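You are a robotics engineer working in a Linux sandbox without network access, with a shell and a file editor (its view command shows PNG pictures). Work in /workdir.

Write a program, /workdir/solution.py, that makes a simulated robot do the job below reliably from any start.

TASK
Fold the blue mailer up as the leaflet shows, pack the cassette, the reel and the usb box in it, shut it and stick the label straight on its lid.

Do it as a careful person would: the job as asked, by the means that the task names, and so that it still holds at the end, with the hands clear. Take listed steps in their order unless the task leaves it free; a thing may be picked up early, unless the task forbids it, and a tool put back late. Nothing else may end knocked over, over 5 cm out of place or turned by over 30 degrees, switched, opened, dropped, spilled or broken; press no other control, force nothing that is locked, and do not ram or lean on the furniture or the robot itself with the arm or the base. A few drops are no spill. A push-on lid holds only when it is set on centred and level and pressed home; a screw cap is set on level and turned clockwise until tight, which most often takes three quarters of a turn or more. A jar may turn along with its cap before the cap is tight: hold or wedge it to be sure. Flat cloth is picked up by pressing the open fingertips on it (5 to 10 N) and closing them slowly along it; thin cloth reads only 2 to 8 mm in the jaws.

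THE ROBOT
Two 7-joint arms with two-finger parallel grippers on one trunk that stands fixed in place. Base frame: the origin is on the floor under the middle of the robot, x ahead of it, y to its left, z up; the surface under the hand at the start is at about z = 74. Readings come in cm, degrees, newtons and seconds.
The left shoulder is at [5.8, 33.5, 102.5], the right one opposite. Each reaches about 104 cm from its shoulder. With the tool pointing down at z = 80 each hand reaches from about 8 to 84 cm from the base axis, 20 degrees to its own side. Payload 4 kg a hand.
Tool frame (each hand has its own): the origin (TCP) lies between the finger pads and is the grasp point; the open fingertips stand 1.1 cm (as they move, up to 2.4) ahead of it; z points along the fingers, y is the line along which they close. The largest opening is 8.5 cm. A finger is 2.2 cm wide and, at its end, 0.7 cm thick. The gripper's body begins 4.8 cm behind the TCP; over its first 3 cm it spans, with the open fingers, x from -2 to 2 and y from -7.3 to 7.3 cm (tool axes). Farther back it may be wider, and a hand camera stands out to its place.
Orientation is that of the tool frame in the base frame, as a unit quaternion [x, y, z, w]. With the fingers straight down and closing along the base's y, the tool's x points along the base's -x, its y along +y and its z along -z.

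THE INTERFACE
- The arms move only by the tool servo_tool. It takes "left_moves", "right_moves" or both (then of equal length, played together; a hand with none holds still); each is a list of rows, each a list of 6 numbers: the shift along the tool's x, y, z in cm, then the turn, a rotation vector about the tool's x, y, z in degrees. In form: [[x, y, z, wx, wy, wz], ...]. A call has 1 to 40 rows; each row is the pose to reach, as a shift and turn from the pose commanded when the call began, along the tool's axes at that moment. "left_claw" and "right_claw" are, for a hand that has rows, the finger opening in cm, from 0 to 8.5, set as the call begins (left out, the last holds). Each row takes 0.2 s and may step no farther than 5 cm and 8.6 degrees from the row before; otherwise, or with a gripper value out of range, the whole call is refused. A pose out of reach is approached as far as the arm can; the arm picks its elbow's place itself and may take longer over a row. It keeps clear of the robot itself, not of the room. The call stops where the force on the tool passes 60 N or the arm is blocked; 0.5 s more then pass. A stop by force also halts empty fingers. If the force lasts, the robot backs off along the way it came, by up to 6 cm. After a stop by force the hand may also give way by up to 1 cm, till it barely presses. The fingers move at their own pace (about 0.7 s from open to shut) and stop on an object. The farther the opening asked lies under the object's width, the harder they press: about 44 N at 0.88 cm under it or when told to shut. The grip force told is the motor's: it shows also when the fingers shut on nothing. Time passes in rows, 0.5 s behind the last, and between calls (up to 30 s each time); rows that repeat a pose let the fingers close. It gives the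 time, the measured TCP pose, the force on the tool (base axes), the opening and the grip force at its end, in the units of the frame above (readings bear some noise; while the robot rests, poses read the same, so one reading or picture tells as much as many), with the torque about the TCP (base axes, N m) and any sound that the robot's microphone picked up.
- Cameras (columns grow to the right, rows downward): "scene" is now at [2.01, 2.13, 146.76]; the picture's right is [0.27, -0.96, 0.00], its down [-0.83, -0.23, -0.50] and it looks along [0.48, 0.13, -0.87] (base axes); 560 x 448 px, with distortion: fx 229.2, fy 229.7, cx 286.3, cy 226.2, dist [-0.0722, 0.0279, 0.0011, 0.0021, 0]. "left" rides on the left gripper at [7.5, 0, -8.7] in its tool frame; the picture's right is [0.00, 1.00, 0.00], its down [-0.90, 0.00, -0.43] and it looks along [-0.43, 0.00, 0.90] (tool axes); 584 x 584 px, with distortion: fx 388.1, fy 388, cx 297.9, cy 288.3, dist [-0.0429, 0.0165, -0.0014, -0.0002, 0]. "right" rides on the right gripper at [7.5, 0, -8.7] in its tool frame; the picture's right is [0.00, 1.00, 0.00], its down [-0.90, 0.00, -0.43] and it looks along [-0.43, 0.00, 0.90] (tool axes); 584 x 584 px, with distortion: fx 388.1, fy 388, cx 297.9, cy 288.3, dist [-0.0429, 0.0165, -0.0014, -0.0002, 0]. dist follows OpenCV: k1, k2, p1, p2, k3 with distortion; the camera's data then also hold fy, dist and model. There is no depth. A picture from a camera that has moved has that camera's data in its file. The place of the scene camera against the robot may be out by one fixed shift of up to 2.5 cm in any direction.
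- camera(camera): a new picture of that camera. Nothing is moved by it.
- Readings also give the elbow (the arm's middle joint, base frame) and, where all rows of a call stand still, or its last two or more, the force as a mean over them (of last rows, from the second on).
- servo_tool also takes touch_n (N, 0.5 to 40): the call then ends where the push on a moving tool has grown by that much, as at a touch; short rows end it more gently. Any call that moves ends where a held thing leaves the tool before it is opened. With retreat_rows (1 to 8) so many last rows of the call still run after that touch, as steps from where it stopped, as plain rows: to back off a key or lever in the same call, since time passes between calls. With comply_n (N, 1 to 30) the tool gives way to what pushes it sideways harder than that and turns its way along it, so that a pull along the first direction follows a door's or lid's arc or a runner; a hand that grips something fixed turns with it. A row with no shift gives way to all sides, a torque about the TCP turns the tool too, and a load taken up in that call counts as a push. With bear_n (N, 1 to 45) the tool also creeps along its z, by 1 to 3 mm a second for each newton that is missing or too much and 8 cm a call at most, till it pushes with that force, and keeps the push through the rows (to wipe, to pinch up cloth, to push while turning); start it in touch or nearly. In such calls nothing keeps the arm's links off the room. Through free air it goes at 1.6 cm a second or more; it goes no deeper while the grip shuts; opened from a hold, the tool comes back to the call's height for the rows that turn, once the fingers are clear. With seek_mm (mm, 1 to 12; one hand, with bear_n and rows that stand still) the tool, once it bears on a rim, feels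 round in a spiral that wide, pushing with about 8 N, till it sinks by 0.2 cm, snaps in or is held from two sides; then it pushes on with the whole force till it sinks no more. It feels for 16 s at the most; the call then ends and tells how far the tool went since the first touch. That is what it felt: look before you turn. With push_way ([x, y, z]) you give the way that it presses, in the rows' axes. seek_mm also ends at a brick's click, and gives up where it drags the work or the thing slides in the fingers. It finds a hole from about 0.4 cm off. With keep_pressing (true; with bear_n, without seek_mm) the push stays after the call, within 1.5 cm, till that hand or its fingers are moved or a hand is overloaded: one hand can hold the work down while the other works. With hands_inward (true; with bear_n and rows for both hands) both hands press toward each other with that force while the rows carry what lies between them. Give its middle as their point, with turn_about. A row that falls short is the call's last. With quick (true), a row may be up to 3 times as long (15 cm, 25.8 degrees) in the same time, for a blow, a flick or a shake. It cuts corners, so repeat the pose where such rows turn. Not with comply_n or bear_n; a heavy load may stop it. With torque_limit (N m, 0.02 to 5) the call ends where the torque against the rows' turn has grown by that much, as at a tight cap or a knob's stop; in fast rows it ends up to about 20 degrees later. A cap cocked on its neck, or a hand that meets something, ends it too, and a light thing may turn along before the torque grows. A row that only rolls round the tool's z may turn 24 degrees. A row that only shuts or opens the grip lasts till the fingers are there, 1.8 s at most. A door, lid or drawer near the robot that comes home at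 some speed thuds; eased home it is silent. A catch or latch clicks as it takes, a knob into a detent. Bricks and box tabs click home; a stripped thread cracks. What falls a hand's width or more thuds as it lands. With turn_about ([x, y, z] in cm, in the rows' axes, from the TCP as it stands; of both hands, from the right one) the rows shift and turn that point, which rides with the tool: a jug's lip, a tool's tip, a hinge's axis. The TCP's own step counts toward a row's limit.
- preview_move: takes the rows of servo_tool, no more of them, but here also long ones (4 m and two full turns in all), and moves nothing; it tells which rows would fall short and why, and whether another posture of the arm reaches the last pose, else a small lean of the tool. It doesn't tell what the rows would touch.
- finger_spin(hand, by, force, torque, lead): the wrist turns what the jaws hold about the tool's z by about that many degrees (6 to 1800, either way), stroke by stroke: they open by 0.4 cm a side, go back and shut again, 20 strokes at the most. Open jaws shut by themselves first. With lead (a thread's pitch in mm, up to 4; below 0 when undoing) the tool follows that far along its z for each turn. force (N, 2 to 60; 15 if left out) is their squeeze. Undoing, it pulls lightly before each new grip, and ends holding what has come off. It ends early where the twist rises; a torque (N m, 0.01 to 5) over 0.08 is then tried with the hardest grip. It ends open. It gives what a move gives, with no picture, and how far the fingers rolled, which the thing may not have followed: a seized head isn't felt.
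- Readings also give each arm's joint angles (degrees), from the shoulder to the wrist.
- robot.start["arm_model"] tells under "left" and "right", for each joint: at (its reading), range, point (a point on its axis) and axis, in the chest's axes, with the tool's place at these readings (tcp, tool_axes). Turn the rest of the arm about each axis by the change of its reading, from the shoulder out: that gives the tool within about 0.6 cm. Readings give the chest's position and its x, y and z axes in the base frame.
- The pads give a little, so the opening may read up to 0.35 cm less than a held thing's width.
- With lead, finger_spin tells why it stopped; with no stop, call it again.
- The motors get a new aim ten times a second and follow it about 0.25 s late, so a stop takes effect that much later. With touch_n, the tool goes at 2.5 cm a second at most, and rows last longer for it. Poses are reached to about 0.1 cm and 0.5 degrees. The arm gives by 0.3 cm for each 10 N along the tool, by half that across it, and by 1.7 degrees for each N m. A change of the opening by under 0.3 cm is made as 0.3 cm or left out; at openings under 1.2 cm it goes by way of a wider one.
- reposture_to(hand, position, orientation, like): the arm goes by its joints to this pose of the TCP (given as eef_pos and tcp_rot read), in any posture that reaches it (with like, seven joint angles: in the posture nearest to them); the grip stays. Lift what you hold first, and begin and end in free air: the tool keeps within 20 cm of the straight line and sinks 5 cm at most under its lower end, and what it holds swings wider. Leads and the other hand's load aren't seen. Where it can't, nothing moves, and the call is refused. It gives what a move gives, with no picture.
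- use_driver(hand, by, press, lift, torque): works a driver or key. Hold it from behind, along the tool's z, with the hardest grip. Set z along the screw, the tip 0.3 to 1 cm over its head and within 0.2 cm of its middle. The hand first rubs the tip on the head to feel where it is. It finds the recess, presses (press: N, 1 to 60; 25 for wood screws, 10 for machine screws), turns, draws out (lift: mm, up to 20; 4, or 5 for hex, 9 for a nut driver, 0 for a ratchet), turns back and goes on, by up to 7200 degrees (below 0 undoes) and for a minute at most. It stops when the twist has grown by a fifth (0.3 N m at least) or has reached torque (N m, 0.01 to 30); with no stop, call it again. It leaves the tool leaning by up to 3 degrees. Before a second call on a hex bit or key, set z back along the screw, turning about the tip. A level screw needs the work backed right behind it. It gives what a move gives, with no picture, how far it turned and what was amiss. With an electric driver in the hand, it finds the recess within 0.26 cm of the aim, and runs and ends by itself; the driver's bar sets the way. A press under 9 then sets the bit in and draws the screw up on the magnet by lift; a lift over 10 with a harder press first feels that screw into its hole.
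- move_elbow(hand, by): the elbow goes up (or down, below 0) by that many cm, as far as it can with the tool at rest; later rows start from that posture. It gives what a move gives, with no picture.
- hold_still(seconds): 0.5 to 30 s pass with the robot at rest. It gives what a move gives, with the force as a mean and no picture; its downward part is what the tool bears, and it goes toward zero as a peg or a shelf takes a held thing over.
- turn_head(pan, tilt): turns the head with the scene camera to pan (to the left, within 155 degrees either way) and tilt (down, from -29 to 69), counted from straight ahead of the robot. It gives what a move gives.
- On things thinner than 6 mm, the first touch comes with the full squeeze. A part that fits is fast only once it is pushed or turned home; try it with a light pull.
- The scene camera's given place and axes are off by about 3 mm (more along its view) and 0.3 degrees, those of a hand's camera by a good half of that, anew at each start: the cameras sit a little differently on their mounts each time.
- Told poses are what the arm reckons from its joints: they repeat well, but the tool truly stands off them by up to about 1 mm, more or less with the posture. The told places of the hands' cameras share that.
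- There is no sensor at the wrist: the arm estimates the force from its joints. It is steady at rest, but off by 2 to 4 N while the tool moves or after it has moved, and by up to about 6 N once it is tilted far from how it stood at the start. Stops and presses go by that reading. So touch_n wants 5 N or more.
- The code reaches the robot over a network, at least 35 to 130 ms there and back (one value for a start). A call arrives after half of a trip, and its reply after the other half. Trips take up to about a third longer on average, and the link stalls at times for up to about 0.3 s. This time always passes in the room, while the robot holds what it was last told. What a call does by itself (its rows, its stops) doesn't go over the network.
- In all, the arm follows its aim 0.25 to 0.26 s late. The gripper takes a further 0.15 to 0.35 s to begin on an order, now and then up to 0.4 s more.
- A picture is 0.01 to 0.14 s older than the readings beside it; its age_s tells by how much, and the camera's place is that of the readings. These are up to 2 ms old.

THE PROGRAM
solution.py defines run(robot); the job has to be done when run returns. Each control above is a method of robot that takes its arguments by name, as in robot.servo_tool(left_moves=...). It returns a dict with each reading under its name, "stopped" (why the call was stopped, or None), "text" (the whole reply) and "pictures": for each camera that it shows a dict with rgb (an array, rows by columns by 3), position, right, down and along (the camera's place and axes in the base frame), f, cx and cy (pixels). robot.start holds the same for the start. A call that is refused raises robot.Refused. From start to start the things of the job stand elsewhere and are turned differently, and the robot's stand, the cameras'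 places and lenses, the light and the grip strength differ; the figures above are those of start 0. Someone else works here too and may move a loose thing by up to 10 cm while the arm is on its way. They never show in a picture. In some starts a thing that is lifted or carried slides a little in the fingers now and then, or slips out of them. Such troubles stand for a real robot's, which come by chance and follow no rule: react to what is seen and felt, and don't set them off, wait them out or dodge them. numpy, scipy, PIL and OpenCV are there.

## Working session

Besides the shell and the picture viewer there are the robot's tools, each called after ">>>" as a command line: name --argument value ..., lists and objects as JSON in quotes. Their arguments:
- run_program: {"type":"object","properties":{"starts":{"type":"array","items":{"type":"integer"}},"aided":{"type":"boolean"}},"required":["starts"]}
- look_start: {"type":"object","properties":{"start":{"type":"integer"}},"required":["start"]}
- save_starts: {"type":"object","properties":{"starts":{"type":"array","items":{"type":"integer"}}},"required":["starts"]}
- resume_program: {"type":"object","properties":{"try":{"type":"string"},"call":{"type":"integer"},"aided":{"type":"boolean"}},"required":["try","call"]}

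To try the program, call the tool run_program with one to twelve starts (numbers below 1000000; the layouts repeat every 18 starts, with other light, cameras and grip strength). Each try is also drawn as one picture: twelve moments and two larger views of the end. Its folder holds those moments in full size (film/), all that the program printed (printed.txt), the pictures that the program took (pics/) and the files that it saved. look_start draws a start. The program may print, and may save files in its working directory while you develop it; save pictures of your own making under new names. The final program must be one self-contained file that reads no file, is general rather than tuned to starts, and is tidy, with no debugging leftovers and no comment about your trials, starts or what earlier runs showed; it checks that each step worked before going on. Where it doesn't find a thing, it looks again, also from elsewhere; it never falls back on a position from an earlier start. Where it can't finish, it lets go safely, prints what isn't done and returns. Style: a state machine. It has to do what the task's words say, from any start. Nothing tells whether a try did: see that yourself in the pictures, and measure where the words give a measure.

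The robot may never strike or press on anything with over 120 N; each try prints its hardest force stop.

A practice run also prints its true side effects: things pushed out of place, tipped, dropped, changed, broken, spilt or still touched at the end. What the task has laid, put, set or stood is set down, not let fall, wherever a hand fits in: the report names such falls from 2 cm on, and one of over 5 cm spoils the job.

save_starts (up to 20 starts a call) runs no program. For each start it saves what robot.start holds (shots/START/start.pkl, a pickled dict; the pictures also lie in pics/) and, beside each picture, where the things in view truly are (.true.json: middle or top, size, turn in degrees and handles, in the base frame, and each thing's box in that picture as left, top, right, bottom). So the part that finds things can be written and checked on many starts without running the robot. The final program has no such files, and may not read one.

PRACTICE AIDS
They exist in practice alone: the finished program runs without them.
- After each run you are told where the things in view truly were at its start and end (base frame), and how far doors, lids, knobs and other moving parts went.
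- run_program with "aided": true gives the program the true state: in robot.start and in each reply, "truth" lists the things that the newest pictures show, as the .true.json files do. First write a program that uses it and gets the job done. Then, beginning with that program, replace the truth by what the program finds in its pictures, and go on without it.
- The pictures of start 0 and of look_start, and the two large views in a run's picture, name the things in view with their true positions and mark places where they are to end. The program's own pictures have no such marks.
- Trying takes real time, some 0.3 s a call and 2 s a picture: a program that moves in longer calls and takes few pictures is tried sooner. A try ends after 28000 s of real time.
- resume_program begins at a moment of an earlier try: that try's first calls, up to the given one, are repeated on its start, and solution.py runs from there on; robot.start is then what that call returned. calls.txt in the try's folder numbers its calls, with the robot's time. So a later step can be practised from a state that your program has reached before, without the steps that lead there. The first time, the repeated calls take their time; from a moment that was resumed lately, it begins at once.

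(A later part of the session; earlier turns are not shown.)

```bash
cd /workdir; ls dev runs; cat dev/lib0.py dev/libx.py
```

```text
dev:
e1.py
e2.py
e3.py
e4.py
e5.py
e6.py
e7.py
geo.py
kin.py
lib0.py
libx.py
ortho.py
topview.py

runs:
002_start8
003_start6
004_start9
005_start9
006_start9
007_start9
008_start9
009_start9
010_start9
011_start6
012_start9
013_start9
import math, time
import numpy as np
import cv2
from scipy.spatial.transform import Rotation as Rot

def A(*v): return np.array(v, float)
def unit(v):
    v = np.asarray(v, float); return v / np.linalg.norm(v)
CAM_AT = A(7.5, 0, -8.7)
CAM_R = np.array([[0, 1, 0], [-0.9023, 0, -0.4311], [-0.4311, 0, 0.9023]]).T  # columns: right, down, along (tool axes)

def frame(z, y):
    z = unit(z); y = np.asarray(y, float); y = unit(y - z * (y @ z))
    return np.column_stack([np.cross(y, z), y, z])

class Bot:
    def __init__(self, robot):
        self.r = robot
        self.last = robot.start
        self.cmd = {h: self.meas(h) for h in ('left', 'right')}
    def meas(self, h):
        return np.array(self.last[h + '_eef_pos'], float), Rot.from_quat(self.last[h + '_tcp_rot']).as_matrix()
    def interp(self, a, b, step=4.0, turn=7.0, n=None):
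        rv = Rot.from_matrix(a[1].T @ b[1]).as_rotvec()
        if n is None:
            n = max(1, int(math.ceil(max(np.linalg.norm(b[0] - a[0]) / step, np.degrees(np.linalg.norm(rv)) / turn))))
        return [(a[0] + (b[0] - a[0]) * k / n, a[1] @ Rot.from_rotvec(rv * k / n).as_matrix()) for k in range(1, n + 1)]
    def rows(self, h, poses):
        p0, R0 = self.cmd[h]
        return [[round(float(v), 4) for v in (*(R0.T @ (p - p0)), *np.degrees(Rot.from_matrix(R0.T @ R).as_rotvec()))] for p, R in poses]
    def play(self, paths, claws=None, **kw):
        n = max(len(v) for v in paths.values())
        paths = {h: v + [v[-1]] * (n - len(v)) for h, v in paths.items()}
        for i in range(0, n, 20):
            a = {h + '_moves': self.rows(h, v[i:i + 20]) for h, v in paths.items()}
            if claws and i == 0:
                a.update({h + '_claw': float(w) for h, w in claws.items() if w is not None})
            self.last = self.r.servo_tool(**a, **kw)
            if self.last['stopped'] or 'out of reach' in self.last['text']:
                print('STOP', self.last['stopped'], [l for l in self.last['text'].split('\n') if 'reach' in l])
                for h in paths: self.cmd[h] = self.meas(h)
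                return self.last
            for h, v in paths.items(): self.cmd[h] = v[i:i + 20][-1]
        return self.last
    def go(self, h, p, R=None, claw=None, step=4.0, turn=7.0, hold=0, **kw):
        R = self.cmd[h][1] if R is None else R
        path = self.interp(self.cmd[h], (np.array(p, float), R), step, turn)
        return self.play({h: path + [path[-1]] * hold}, {h: claw}, **kw)
    def cam_pose(self, eye, target, right):
        al = unit(np.array(target, float) - eye); r = np.array(right, float); r = unit(r - al * (r @ al))
        C = np.column_stack([r, np.cross(al, r), al])
        R = C @ CAM_R.T
        return np.array(eye, float) - R @ CAM_AT, R
    def pic(self, c):
        r = self.r.camera(camera=c)
        self.last = {**self.last, **r}
        return r['pictures'][c]
# ---- experiment helpers (truth based)
PIV = {'back wall': (0, 5.65), 'front wall': (0, -5.65), 'left outer wall': (-9.32, 0), 'right outer wall': (9.32, 0)}
FLAT = {'lid': (0, 17.64), 'tuck flap': (0, 26.0), 'left inner wall': (-19.71, 0), 'right inner wall': (19.71, 0), 'left wall top': (-16.19, 0), 'right wall top': (16.19, 0),
        'left lid wing': (-10.6, 17.65), 'right lid wing': (10.6, 17.65), 'left outer wall': (-12.61, 0), 'right outer wall': (12.61, 0), 'back wall': (0, 8.9), 'front wall': (0, -8.9)}
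def tr(b):
    return {t['name'].replace('blue mailer ', ''): t for t in b.last['truth']}
def true_box(b, flat=False):
    T = tr(b); m = T['blue mailer']
    src = [(0, 0)]; dst = [m['centre'][:2]]
    for n, q in PIV.items():
        if n in T: src.append(q); dst.append(T[n]['pivot'][:2])
    if flat:
        for n, q in FLAT.items():
            if n in T: src.append(q); dst.append(T[n]['centre'][:2])
    src = np.array(src, float); dst = np.array(dst, float)
    s = src - src.mean(0); d = dst - dst.mean(0); a0 = math.radians(m['yaw'])
    num = (s[:, 0] * d[:, 1] - s[:, 1] * d[:, 0]).sum() + 40 * math.sin(a0); den = (s * d).sum() + 40 * math.cos(a0)
    a = math.atan2(num, den); R = Rot.from_euler('z', a).as_matrix()
    c = dst.mean(0) - R[:2, :2] @ src.mean(0)
    return A(c[0], c[1], 74.0), R
def short(n): return ''.join(w[0] for w in n.split()).upper()
def show(b, tag, hands=('left', 'right')):
    T = tr(b); m = T.get('blue mailer', {})
    s = ' '.join(f"{short(n)}={t['now']:.0f}" for n, t in sorted(T.items()) if 'now' in t and abs(t['now']) > 0.6)
    f = ' '.join(f"{h[0]}F{np.round(b.last[h + '_wrist_force']).astype(int).tolist()}" for h in hands)
    e = ' '.join(f"{h[0]}e{np.linalg.norm(b.meas(h)[0] - b.cmd[h][0]):.2f}" for h in hands)
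    snd = [l for l in b.last['text'].split('\n') if 'sound' in l or 'heard' in l or 'short' in l]
    print(f"{tag}: {s} | {m.get('centre')} {m.get('yaw')} t{m.get('tilt')} | {f} {e} {snd or ''}")
def tiplen(w):
    return float(np.interp(w, [0, 2, 4, 6, 7.5, 8.5], [2.4, 2.38, 2.22, 1.88, 1.47, 1.1]))
class MF:
    """poses in the mailer's frame"""
    def __init__(self, c, R): self.c, self.R = c, R
    def pose(self, pt, z, y, off=(0, 0, 2.4)):
        R = self.R @ frame(z, y)
        return self.c + self.R @ A(*pt) - R @ A(*off), R
def route(b, h, poses, step=4.0, turn=7.0):
    out = []; cur = b.cmd[h]
    for q in poses:
        out += b.interp(cur, q, step, turn); cur = q
    return out
def mv(b, h, poses, claw=None, step=4.0, turn=7.0, hold=0, **kw):
    if isinstance(poses, tuple): poses = [poses]
    p = route(b, h, poses, step, turn)
    return b.play({h: p + [p[-1]] * hold}, {h: claw}, **kw)
DOWN = (0, 0, -1)
def support(R, n, w=0.0):
    """fingertip corner (tool frame) that lies farthest along n (n, R in the same frame)"""
    d = R.T @ n
    return A(1.1 * np.clip(d[0] * 8, -1, 1), (w / 2 + 0.7) * np.clip(d[1] * 8, -1, 1), tiplen(w))
```

```bash
cd /workdir; cat dev/kin.py dev/ortho.py dev/e7.py; cat dev/geo.py | head -100
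```

```text
class Arm:
    """Kinematics of one arm from the model that the robot gives."""
    def __init__(self, model, chest):
        self.q0 = np.radians(model['at']); self.lim = np.radians(model['range'])
        self.pt = np.array(model['point']) + chest; self.ax = np.array([unit(a) for a in model['axis']])
        self.tcp = np.array(model['tcp']) + chest
        self.R0 = Rot.from_matrix(np.array(model['tool_axes']).T).as_matrix()
        self.K = [np.cross(np.eye(3), a) for a in self.ax]
    def fk(self, q):
        R = np.eye(3); t = np.zeros(3); pts = []; axes = []
        for i in range(7):
            pts.append(R @ self.pt[i] + t); axes.append(R @ self.ax[i])
            d = q[i] - self.q0[i]; K = self.K[i]
            E = np.eye(3) + math.sin(d) * K + (1 - math.cos(d)) * (K @ K)
            t = t + R @ (self.pt[i] - E @ self.pt[i]); R = R @ E
        return R @ self.tcp + t, R @ self.R0, np.array(pts), np.array(axes)
    def ik(self, p, R, q, iters=40, bias=0.0):
        q = np.array(q, float)
        for _ in range(iters):
            pc, Rc, pts, axes = self.fk(q)
            e = np.r_[(p - pc) / 30, Rot.from_matrix(R @ Rc.T).as_rotvec()]
            if np.abs(e).max() < 2e-3 and not bias: break
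            J = np.vstack([np.cross(axes, pc - pts).T / 30, axes.T])
            Ji = J.T @ np.linalg.inv(J @ J.T + 1e-3 * np.eye(6))
            u = (q - self.lim.mean(1)) / (np.ptp(self.lim, axis=1) / 2)
            dq = Ji @ e - (np.eye(7) - Ji @ J) @ (bias * u ** 7)
            q = np.clip(q + dq * min(1, 0.3 / max(np.abs(dq).max(), 1e-9)), self.lim[:, 0], self.lim[:, 1])
        return q, np.abs(e).max()
import pickle, numpy as np, cv2
def proj(pc,P):
    d=P-pc['position']; z=d@pc['along']; x=d@pc['right']/z; y=d@pc['down']/z
    k1,k2,p1,p2,k3=pc['dist']; r2=x*x+y*y; f=1+k1*r2+k2*r2*r2+k3*r2**3
    xd=x*f+2*p1*x*y+p2*(r2+2*x*x); yd=y*f+p1*(r2+2*y*y)+2*p2*x*y
    return np.stack([pc['f']*xd+pc['cx'],pc['fy']*yd+pc['cy']],-1),z,r2
if __name__=='__main__':
    T,out=pickle.load(open('runs/003_start6/views.pkl','rb'))
    c=np.array([45.4,0.3,74.3]); a=np.radians(-84.5)
    S=30
    X,Y=np.meshgrid(np.arange(-25*S,25*S)/S,np.arange(31*S,-14*S,-1)/S)
    P=np.stack([c[0]+X*np.cos(a)-Y*np.sin(a),c[1]+X*np.sin(a)+Y*np.cos(a),X*0+c[2]],-1)
    best=np.full(X.shape,1e9); im=np.zeros(X.shape+(3,),np.uint8)
    for pc in out[:10]:
        uv,z,r2=proj(pc,P); uv=uv.astype(np.float32)
        w=cv2.remap(pc['rgb'],uv[...,0],uv[...,1],cv2.INTER_CUBIC)
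        ok=(uv[...,0]>2)&(uv[...,0]<581)&(uv[...,1]>2)&((uv[...,1]<335)|((uv[...,1]<500)&(abs(uv[...,0]-297)<125)))&(z>0)&(r2<1.5)
        cost=np.where(ok,z*(1+r2),1e9); m=cost<best; im[m]=w[m]; best[m]=cost[m]
    im=im[...,::-1].copy()
    for x in range(-24,25,2):
        cv2.line(im,((x+25)*S,0),((x+25)*S,8),(0,0,255)); cv2.putText(im,str(x),((x+25)*S-8,22),0,0.4,(0,0,255))
    for y in range(-12,31,2):
        cv2.line(im,(0,(31-y)*S),(8,(31-y)*S),(0,0,255)); cv2.putText(im,str(y),(10,(31-y)*S+4),0,0.4,(0,0,255))
    cv2.imwrite('pics/ortho.png',im)
    cv2.imwrite('pics/lab.png',np.hstack([p['rgb'][...,::-1] for p in out[10:]]))
def run(robot):
    t0 = time.time()
    b = Bot(robot)
    M = MF(*true_box(b, True))
    zl = unit(A(0, -0.1, -1))
    hold = lambda z: M.pose((2.0, 4.0, z), zl, (1, 0, 0), (1.1, 0, 2.4))
    b.go('right', A(36, -15, 95), claw=0); b.pic('right')
    mv(b, 'left', [M.pose((-5, 0, 22), DOWN, (0, -1, 0)), hold(15), hold(1.0)], claw=0)
    mv(b, 'left', hold(-1.3), step=0.7, hold=1); show(b, f'hold')
    X = 2.6
    def tip(y, z, lean=0):
        a = math.radians(lean)
        return M.pose((X, y, z), (0, math.sin(a), -math.cos(a)), (-1, 0, 0), (-1.1, 0, 2.4))
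    W = 5.0
    def pad(y, z):
        a = math.radians(5)
        return M.pose((X, y, z + 0.05), (0, math.sin(a), -math.cos(a)), (0, 1, 0), (0, -W / 2, 2.4 - 0.32))
    def arc(th, L, lean=0):
        t = math.radians(th)
        return pad(-5.65 + 0.5 - (L + 0.5) * math.cos(t) - 0.15 * math.sin(t), 0.15 + (L + 0.5) * math.sin(t) - 0.15 * math.cos(t))
    mv(b, 'right', [pad(-13, 8), pad(-13, 1)], claw=W)
    for z in (0.2, 0.05, -0.1, -0.25):
        mv(b, 'right', pad(-13, z), hold=2); show(b, f'z {z} {b.meas("right")[0][2] - b.cmd["right"][0][2]:.2f}')
    mv(b, 'right', [pad(-13, -0.03), pad(-12.3, -0.03), pad(-11.0, -0.03)], step=0.5, hold=1); show(b, 'push')
    for ths in ((2, 5, 9), (14, 19), (26, 33, 40)):
        mv(b, 'right', [arc(th, 5.35, 0) for th in ths]); show(b, f'arc {ths[-1]}')
        if tr(b)['front wall']['now'] < 3: return
    mv(b, 'right', [arc(40, 7, 0), pad(-16, 6)], step=1); show(b, 'released')
    mv(b, 'left', hold(-0.5), step=0.7)
    def arc(th, L=4.8):
        t = math.radians(th); a = math.radians(np.interp(th, [0, 70, 100, 130, 180], [25, 25, 45, 45, 25]))
        R = frame((0, math.sin(a), -math.cos(a)), (-1, 0, 0))
        n = A(0, math.sin(t), math.cos(t))
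        pt = A(X, -5.65 - L * math.cos(t), 0.15 + L * math.sin(t)) - 0.15 * n
        return M.pose(pt, R[:, 2], R[:, 1], support(R, n))
    def sweep(a, c): mv(b, 'right', [arc(x) for x in np.linspace(a, c, int(abs(c - a) / 8) + 2)[1:]], hold=1)
    mv(b, 'right', [tip(-15, 3, 25), tip(-14, 1.05, 25), tip(-11.5, 1.05, 25), arc(20)], claw=0); show(b, 'under')
    if tr(b)['front wall']['now'] < 10: return
    sweep(20, 125); show(b, 'at 125')
    for t in (3, 10, 25):
        b.last = robot.hold_still(seconds=t); show(b, f'held {t}')
        sweep(125, 60); show(b, 'free')
        if t < 25: sweep(60, 125)
    print(b.last['right_joint angles'], 'real', time.time() - t0)
import json, numpy as np, collections
D=collections.defaultdict(lambda: collections.defaultdict(list))
for s in range(18):
    T={}
    for c in ['scene','left','right']:
        for t in json.load(open(f'shots/{s}/pics/000_{c}.true.json'))['things']:
            T[t['name']]=t
    m=T['blue mailer']; c=np.array(m['centre']); a=np.radians(m['yaw'])
    # refine yaw by symmetric axis
    best=[]
    for n,t in T.items():
        if n in('blue mailer lid','blue mailer tuck flap'):
            d=np.array(t['centre'])-c; best.append(np.arctan2(d[1],d[0])-np.pi/2)
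    if best: a=a+np.mean([(b-a+np.pi)%(2*np.pi)-np.pi for b in best])*0.7
    R=np.array([[np.cos(a),-np.sin(a),0],[np.sin(a),np.cos(a),0],[0,0,1]])
    c[2]=74
    for n,t in T.items():
        if 'moves' in t:
            D[n]['c'].append(R.T@(t['centre']-c)); D[n]['p'].append(R.T@(t['pivot']-c)); D[n]['a'].append(R.T@t['axis'])
            if 'handles' in t: D[n]['h'].append(R.T@(t['handles'][0]-c))
            D[n]['so']=[t['shut_open']]
np.set_printoptions(precision=2,suppress=True)
for n in sorted(D): print(n[12:].ljust(18),len(D[n]['c']),{k:np.mean(v,0) for k,v in D[n].items()})
```

View /workdir/start0/pics/000_scene.png

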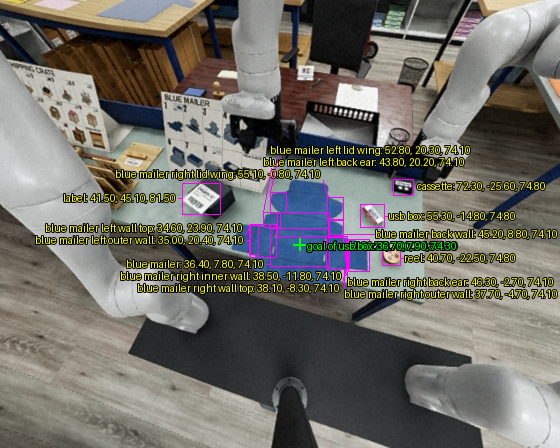

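```bash
cd /workdir; ls pics; ls runs/003_start6 runs/011_start6 runs/013_start9; cat runs/013_start9/printed.txt; cat runs/009_start9/printed.txt; python3 dev/geo.py
```

```text
grip.png
lab.png
leaf.png
m_scene0.png
m_scene1.png
m_scene2.png
ortho.png
top.png
runs/003_start6:
calls.txt
film
film.png
pics
printed.txt
solution.py
views.pkl

runs/011_start6:
calls.txt
film
film.png
grip.pkl
pics
printed.txt
solution.py

runs/013_start9:
calls.txt
film
film.png
pics
printed.txt
solution.py
hold:  | [54.6, 2.4, 74.1] -79.0 t0 | lF[-7, 4, 24] rF[0, -1, 0] le1.51 re0.07 
z 0.2 0.07:  | [54.7, 2.4, 74.1] -79.0 t0 | lF[-7, 4, 24] rF[1, -2, 2] le1.51 re0.08 
z 0.05 0.04:  | [54.7, 2.4, 74.1] -79.0 t0 | lF[-7, 4, 24] rF[0, -2, 2] le1.51 re0.06 
z -0.1 0.07:  | [54.7, 2.4, 74.1] -79.0 t0 | lF[-7, 4, 24] rF[0, -2, 2] le1.51 re0.09 
z -0.25 0.21:  | [54.7, 2.4, 74.1] -79.0 t0 | lF[-7, 4, 23] rF[0, -2, 4] le1.51 re0.22 
push:  | [55.3, 2.4, 74.1] -79.0 t0 | lF[1, 1, 19] rF[-9, -2, 0] le1.60 re0.37 
arc 9: FW=6 | [55.3, 2.4, 74.1] -79.0 t0 | lF[1, 1, 19] rF[-7, -2, -2] le1.59 re0.46 
arc 19: BW=1 FW=13 | [55.3, 2.4, 74.3] -79.0 t1 | lF[1, 1, 19] rF[-8, -3, -4] le1.63 re0.47 
arc 40: FW=7 | [55.4, 2.4, 74.1] -79.0 t0 | lF[3, 0, 18] rF[0, 0, -1] le1.62 re0.05 
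released: FW=7 | [55.4, 2.4, 74.1] -79.0 t0 | lF[3, 0, 19] rF[1, 0, -1] le1.62 re0.05 
under: FW=6 | [55.2, 2.5, 74.1] -79.0 t0 | lF[4, 0, 9] rF[0, -2, 1] le0.83 re0.10 
[54.53833751  2.5251053  74.        ] [ 0.19619797 -0.98056431 -0.        ]
hold:  | [54.6, 2.5, 74.1] -79.0 t0 | lF[-3, 0, 9] rF[1, -1, 0] le0.62 re0.07 
dragged:  | [42.0, -0.1, 74.1] -83.0 t0 | lF[3, -2, 6] rF[1, -1, 0] le0.45 re0.06 
pressed:  | [42.0, -0.1, 74.1] -83.0 t0 | lF[0, 1, 18] rF[1, -1, 0] le0.96 re0.07 
[36.3, 53.8, 2.5, 82.3, -14.4, 60.4, -25.6]
[42.01818182 -0.1        74.        ] [ 0.12021434 -0.99274796 -0.        ]
under: FW=1 | [42.0, -0.1, 74.1] -83.0 t0 | lF[0, 1, 18] rF[-4, -1, 1] le0.96 re0.07 
up: FW=22 | [42.1, -0.1, 74.1] -83.0 t0 | lF[0, 0, 18] rF[-4, -3, -5] le0.98 re0.27 
up: FW=38 | [42.1, -0.1, 74.1] -83.0 t0 | lF[0, 0, 18] rF[-4, -2, -2] le0.98 re0.17 
[41.2, 40.4, -34.0, 135.5, 96.9, 42.9, 27.7]
arc 50: FW=53 | [42.1, -0.1, 74.1] -83.0 t0 | lF[0, 0, 18] rF[-3, -3, -3] le0.98 re0.13 
    [-3.4, -3.0, -3.4] [0.22, -0.13, 0.0]
  back 0: FW=24 | [42.1, -0.1, 74.1] -83.0 t0 | lF[0, 0, 18] rF[0, -2, 2] le0.98 re0.07 
    [0.3, -1.7, 2.0] [0.33, 0.23, 0.44]
arc 90: FW=88 | [42.1, -0.1, 74.1] -83.0 t0 | lF[1, 0, 18] rF[-4, -5, 2] le0.98 re0.08 
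    [-3.9, -4.7, 2.2] [0.27, 0.33, 0.42]
  back 30: FW=43 | [42.1, -0.1, 74.1] -83.0 t0 | lF[0, 0, 18] rF[0, -2, 2] le0.98 re0.06 
    [0.4, -1.7, 2.2] [0.11, 0.39, 0.16]
arc 110: FW=107 | [42.1, -0.1, 74.1] -83.0 t0 | lF[1, 0, 18] rF[-4, -4, 2] le0.99 re0.13 
    [-4.5, -4.2, 2.2] [0.26, 0.21, 0.21]
  back 50: FW=54 | [42.1, -0.1, 74.1] -83.0 t0 | lF[1, 0, 18] rF[1, -1, 1] le0.99 re0.10 
    [0.7, -1.2, 0.9] [0.26, 0.43, -0.04]
arc 130: FW=127 | [42.1, -0.1, 74.1] -83.0 t0 | lF[1, 0, 18] rF[-4, -2, 5] le0.99 re0.15 
    [-4.1, -2.1, 4.9] [0.04, 0.34, 0.4]
  back 70: FW=68 | [42.1, -0.1, 74.1] -83.0 t0 | lF[1, 0, 18] rF[1, -1, 0] le0.99 re0.08 
    [1.1, -1.1, 0.5] [0.27, 0.35, 0.1]
wait: FW=68 | [42.1, -0.1, 74.1] -83.0 t0 | lF[1, 0, 18] rF[2, -2, 0] le0.99 re0.09 
wait: FW=68 | [42.1, -0.1, 74.1] -83.0 t0 | lF[1, 0, 18] rF[2, -2, 0] le0.99 re0.09 
[36.3, 36.8, -35.2, 132.1, 90.0, 40.8, 39.7] real 102.28936576843262
back wall          15 {'c': array([0.  , 8.91, 0.15]), 'p': array([0.01, 5.63, 0.16]), 'a': array([1., 0., 0.]), 'so': array([90.,  0.])}
front wall         11 {'c': array([-0.01, -8.88,  0.15]), 'p': array([-0.01, -5.66,  0.15]), 'a': array([-1., -0.,  0.]), 'so': array([90.,  0.])}
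left back ear      9 {'c': array([-11.52,   8.77,   0.13]), 'p': array([-9.  ,  8.96,  0.13]), 'a': array([-0.,  1.,  0.]), 'h': array([-13.46,   8.38,   0.13]), 'so': array([90.,  0.])}
left front ear     15 {'c': array([-11.49,  -8.79,   0.15]), 'p': array([-8.98, -9.  ,  0.15]), 'a': array([-0.,  1.,  0.]), 'h': array([-13.42,  -8.4 ,   0.15]), 'so': array([90.,  0.])}
left inner wall    10 {'c': array([-19.7 ,  -0.03,   0.14]), 'p': array([-16.51,  -0.01,   0.14]), 'a': array([0., 1., 0.]), 'h': array([-22.13,  -0.03,   0.14]), 'so': array([90.,  0.])}
left lid wing      11 {'c': array([-10.63,  17.65,   0.15]), 'p': array([-8.21, 17.46,  0.15]), 'a': array([0., 1., 0.]), 'h': array([-13.01,  18.76,   0.15]), 'so': array([90.,  0.])}
left outer wall    14 {'c': array([-12.62,  -0.02,   0.14]), 'p': array([-9.33, -0.02,  0.14]), 'a': array([-0.,  1.,  0.]), 'so': array([90.,  0.])}
left wall top      13 {'c': array([-16.19,  -0.03,   0.13]), 'p': array([-15.84,  -0.04,   0.13]), 'a': array([0., 1., 0.]), 'so': array([90.,  0.])}
lid                12 {'c': array([-0.  , 17.64,  0.16]), 'p': array([-0.  , 12.14,  0.16]), 'a': array([ 1., -0.,  0.]), 'so': array([90.,  0.])}
right back ear     10 {'c': array([11.49,  8.77,  0.15]), 'p': array([8.98, 8.98, 0.15]), 'a': array([ 0., -1.,  0.]), 'h': array([13.4 ,  8.4 ,  0.15]), 'so': array([90.,  0.])}
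right front ear    7 {'c': array([11.52, -8.74,  0.14]), 'p': array([ 8.99, -8.98,  0.14]), 'a': array([ 0., -1.,  0.]), 'h': array([13.46, -8.37,  0.14]), 'so': array([90.,  0.])}
right inner wall   8 {'c': array([19.72,  0.03,  0.12]), 'p': array([16.5 ,  0.02,  0.12]), 'a': array([ 0., -1.,  0.]), 'h': array([22.13,  0.06,  0.12]), 'so': array([90.,  0.])}
right lid wing     10 {'c': array([10.58, 17.66,  0.16]), 'p': array([ 8.15, 17.5 ,  0.16]), 'a': array([ 0., -1.,  0.]), 'h': array([12.98, 18.78,  0.16]), 'so': array([90.,  0.])}
right outer wall   10 {'c': array([12.61,  0.02,  0.15]), 'p': array([ 9.33, -0.01,  0.16]), 'a': array([ 0., -1.,  0.]), 'so': array([90.,  0.])}
right wall top     10 {'c': array([16.19,  0.02,  0.14]), 'p': array([15.82,  0.03,  0.14]), 'a': array([ 0., -1.,  0.]), 'so': array([90.,  0.])}
tuck flap          6 {'c': array([ 0.01, 26.01,  0.1 ]), 'p': array([ 0.03, 23.06,  0.1 ]), 'a': array([ 1., -0.,  0.]), 'h': array([ 0.02, 28.1 ,  0.1 ]), 'so': array([90.,  0.])}
```

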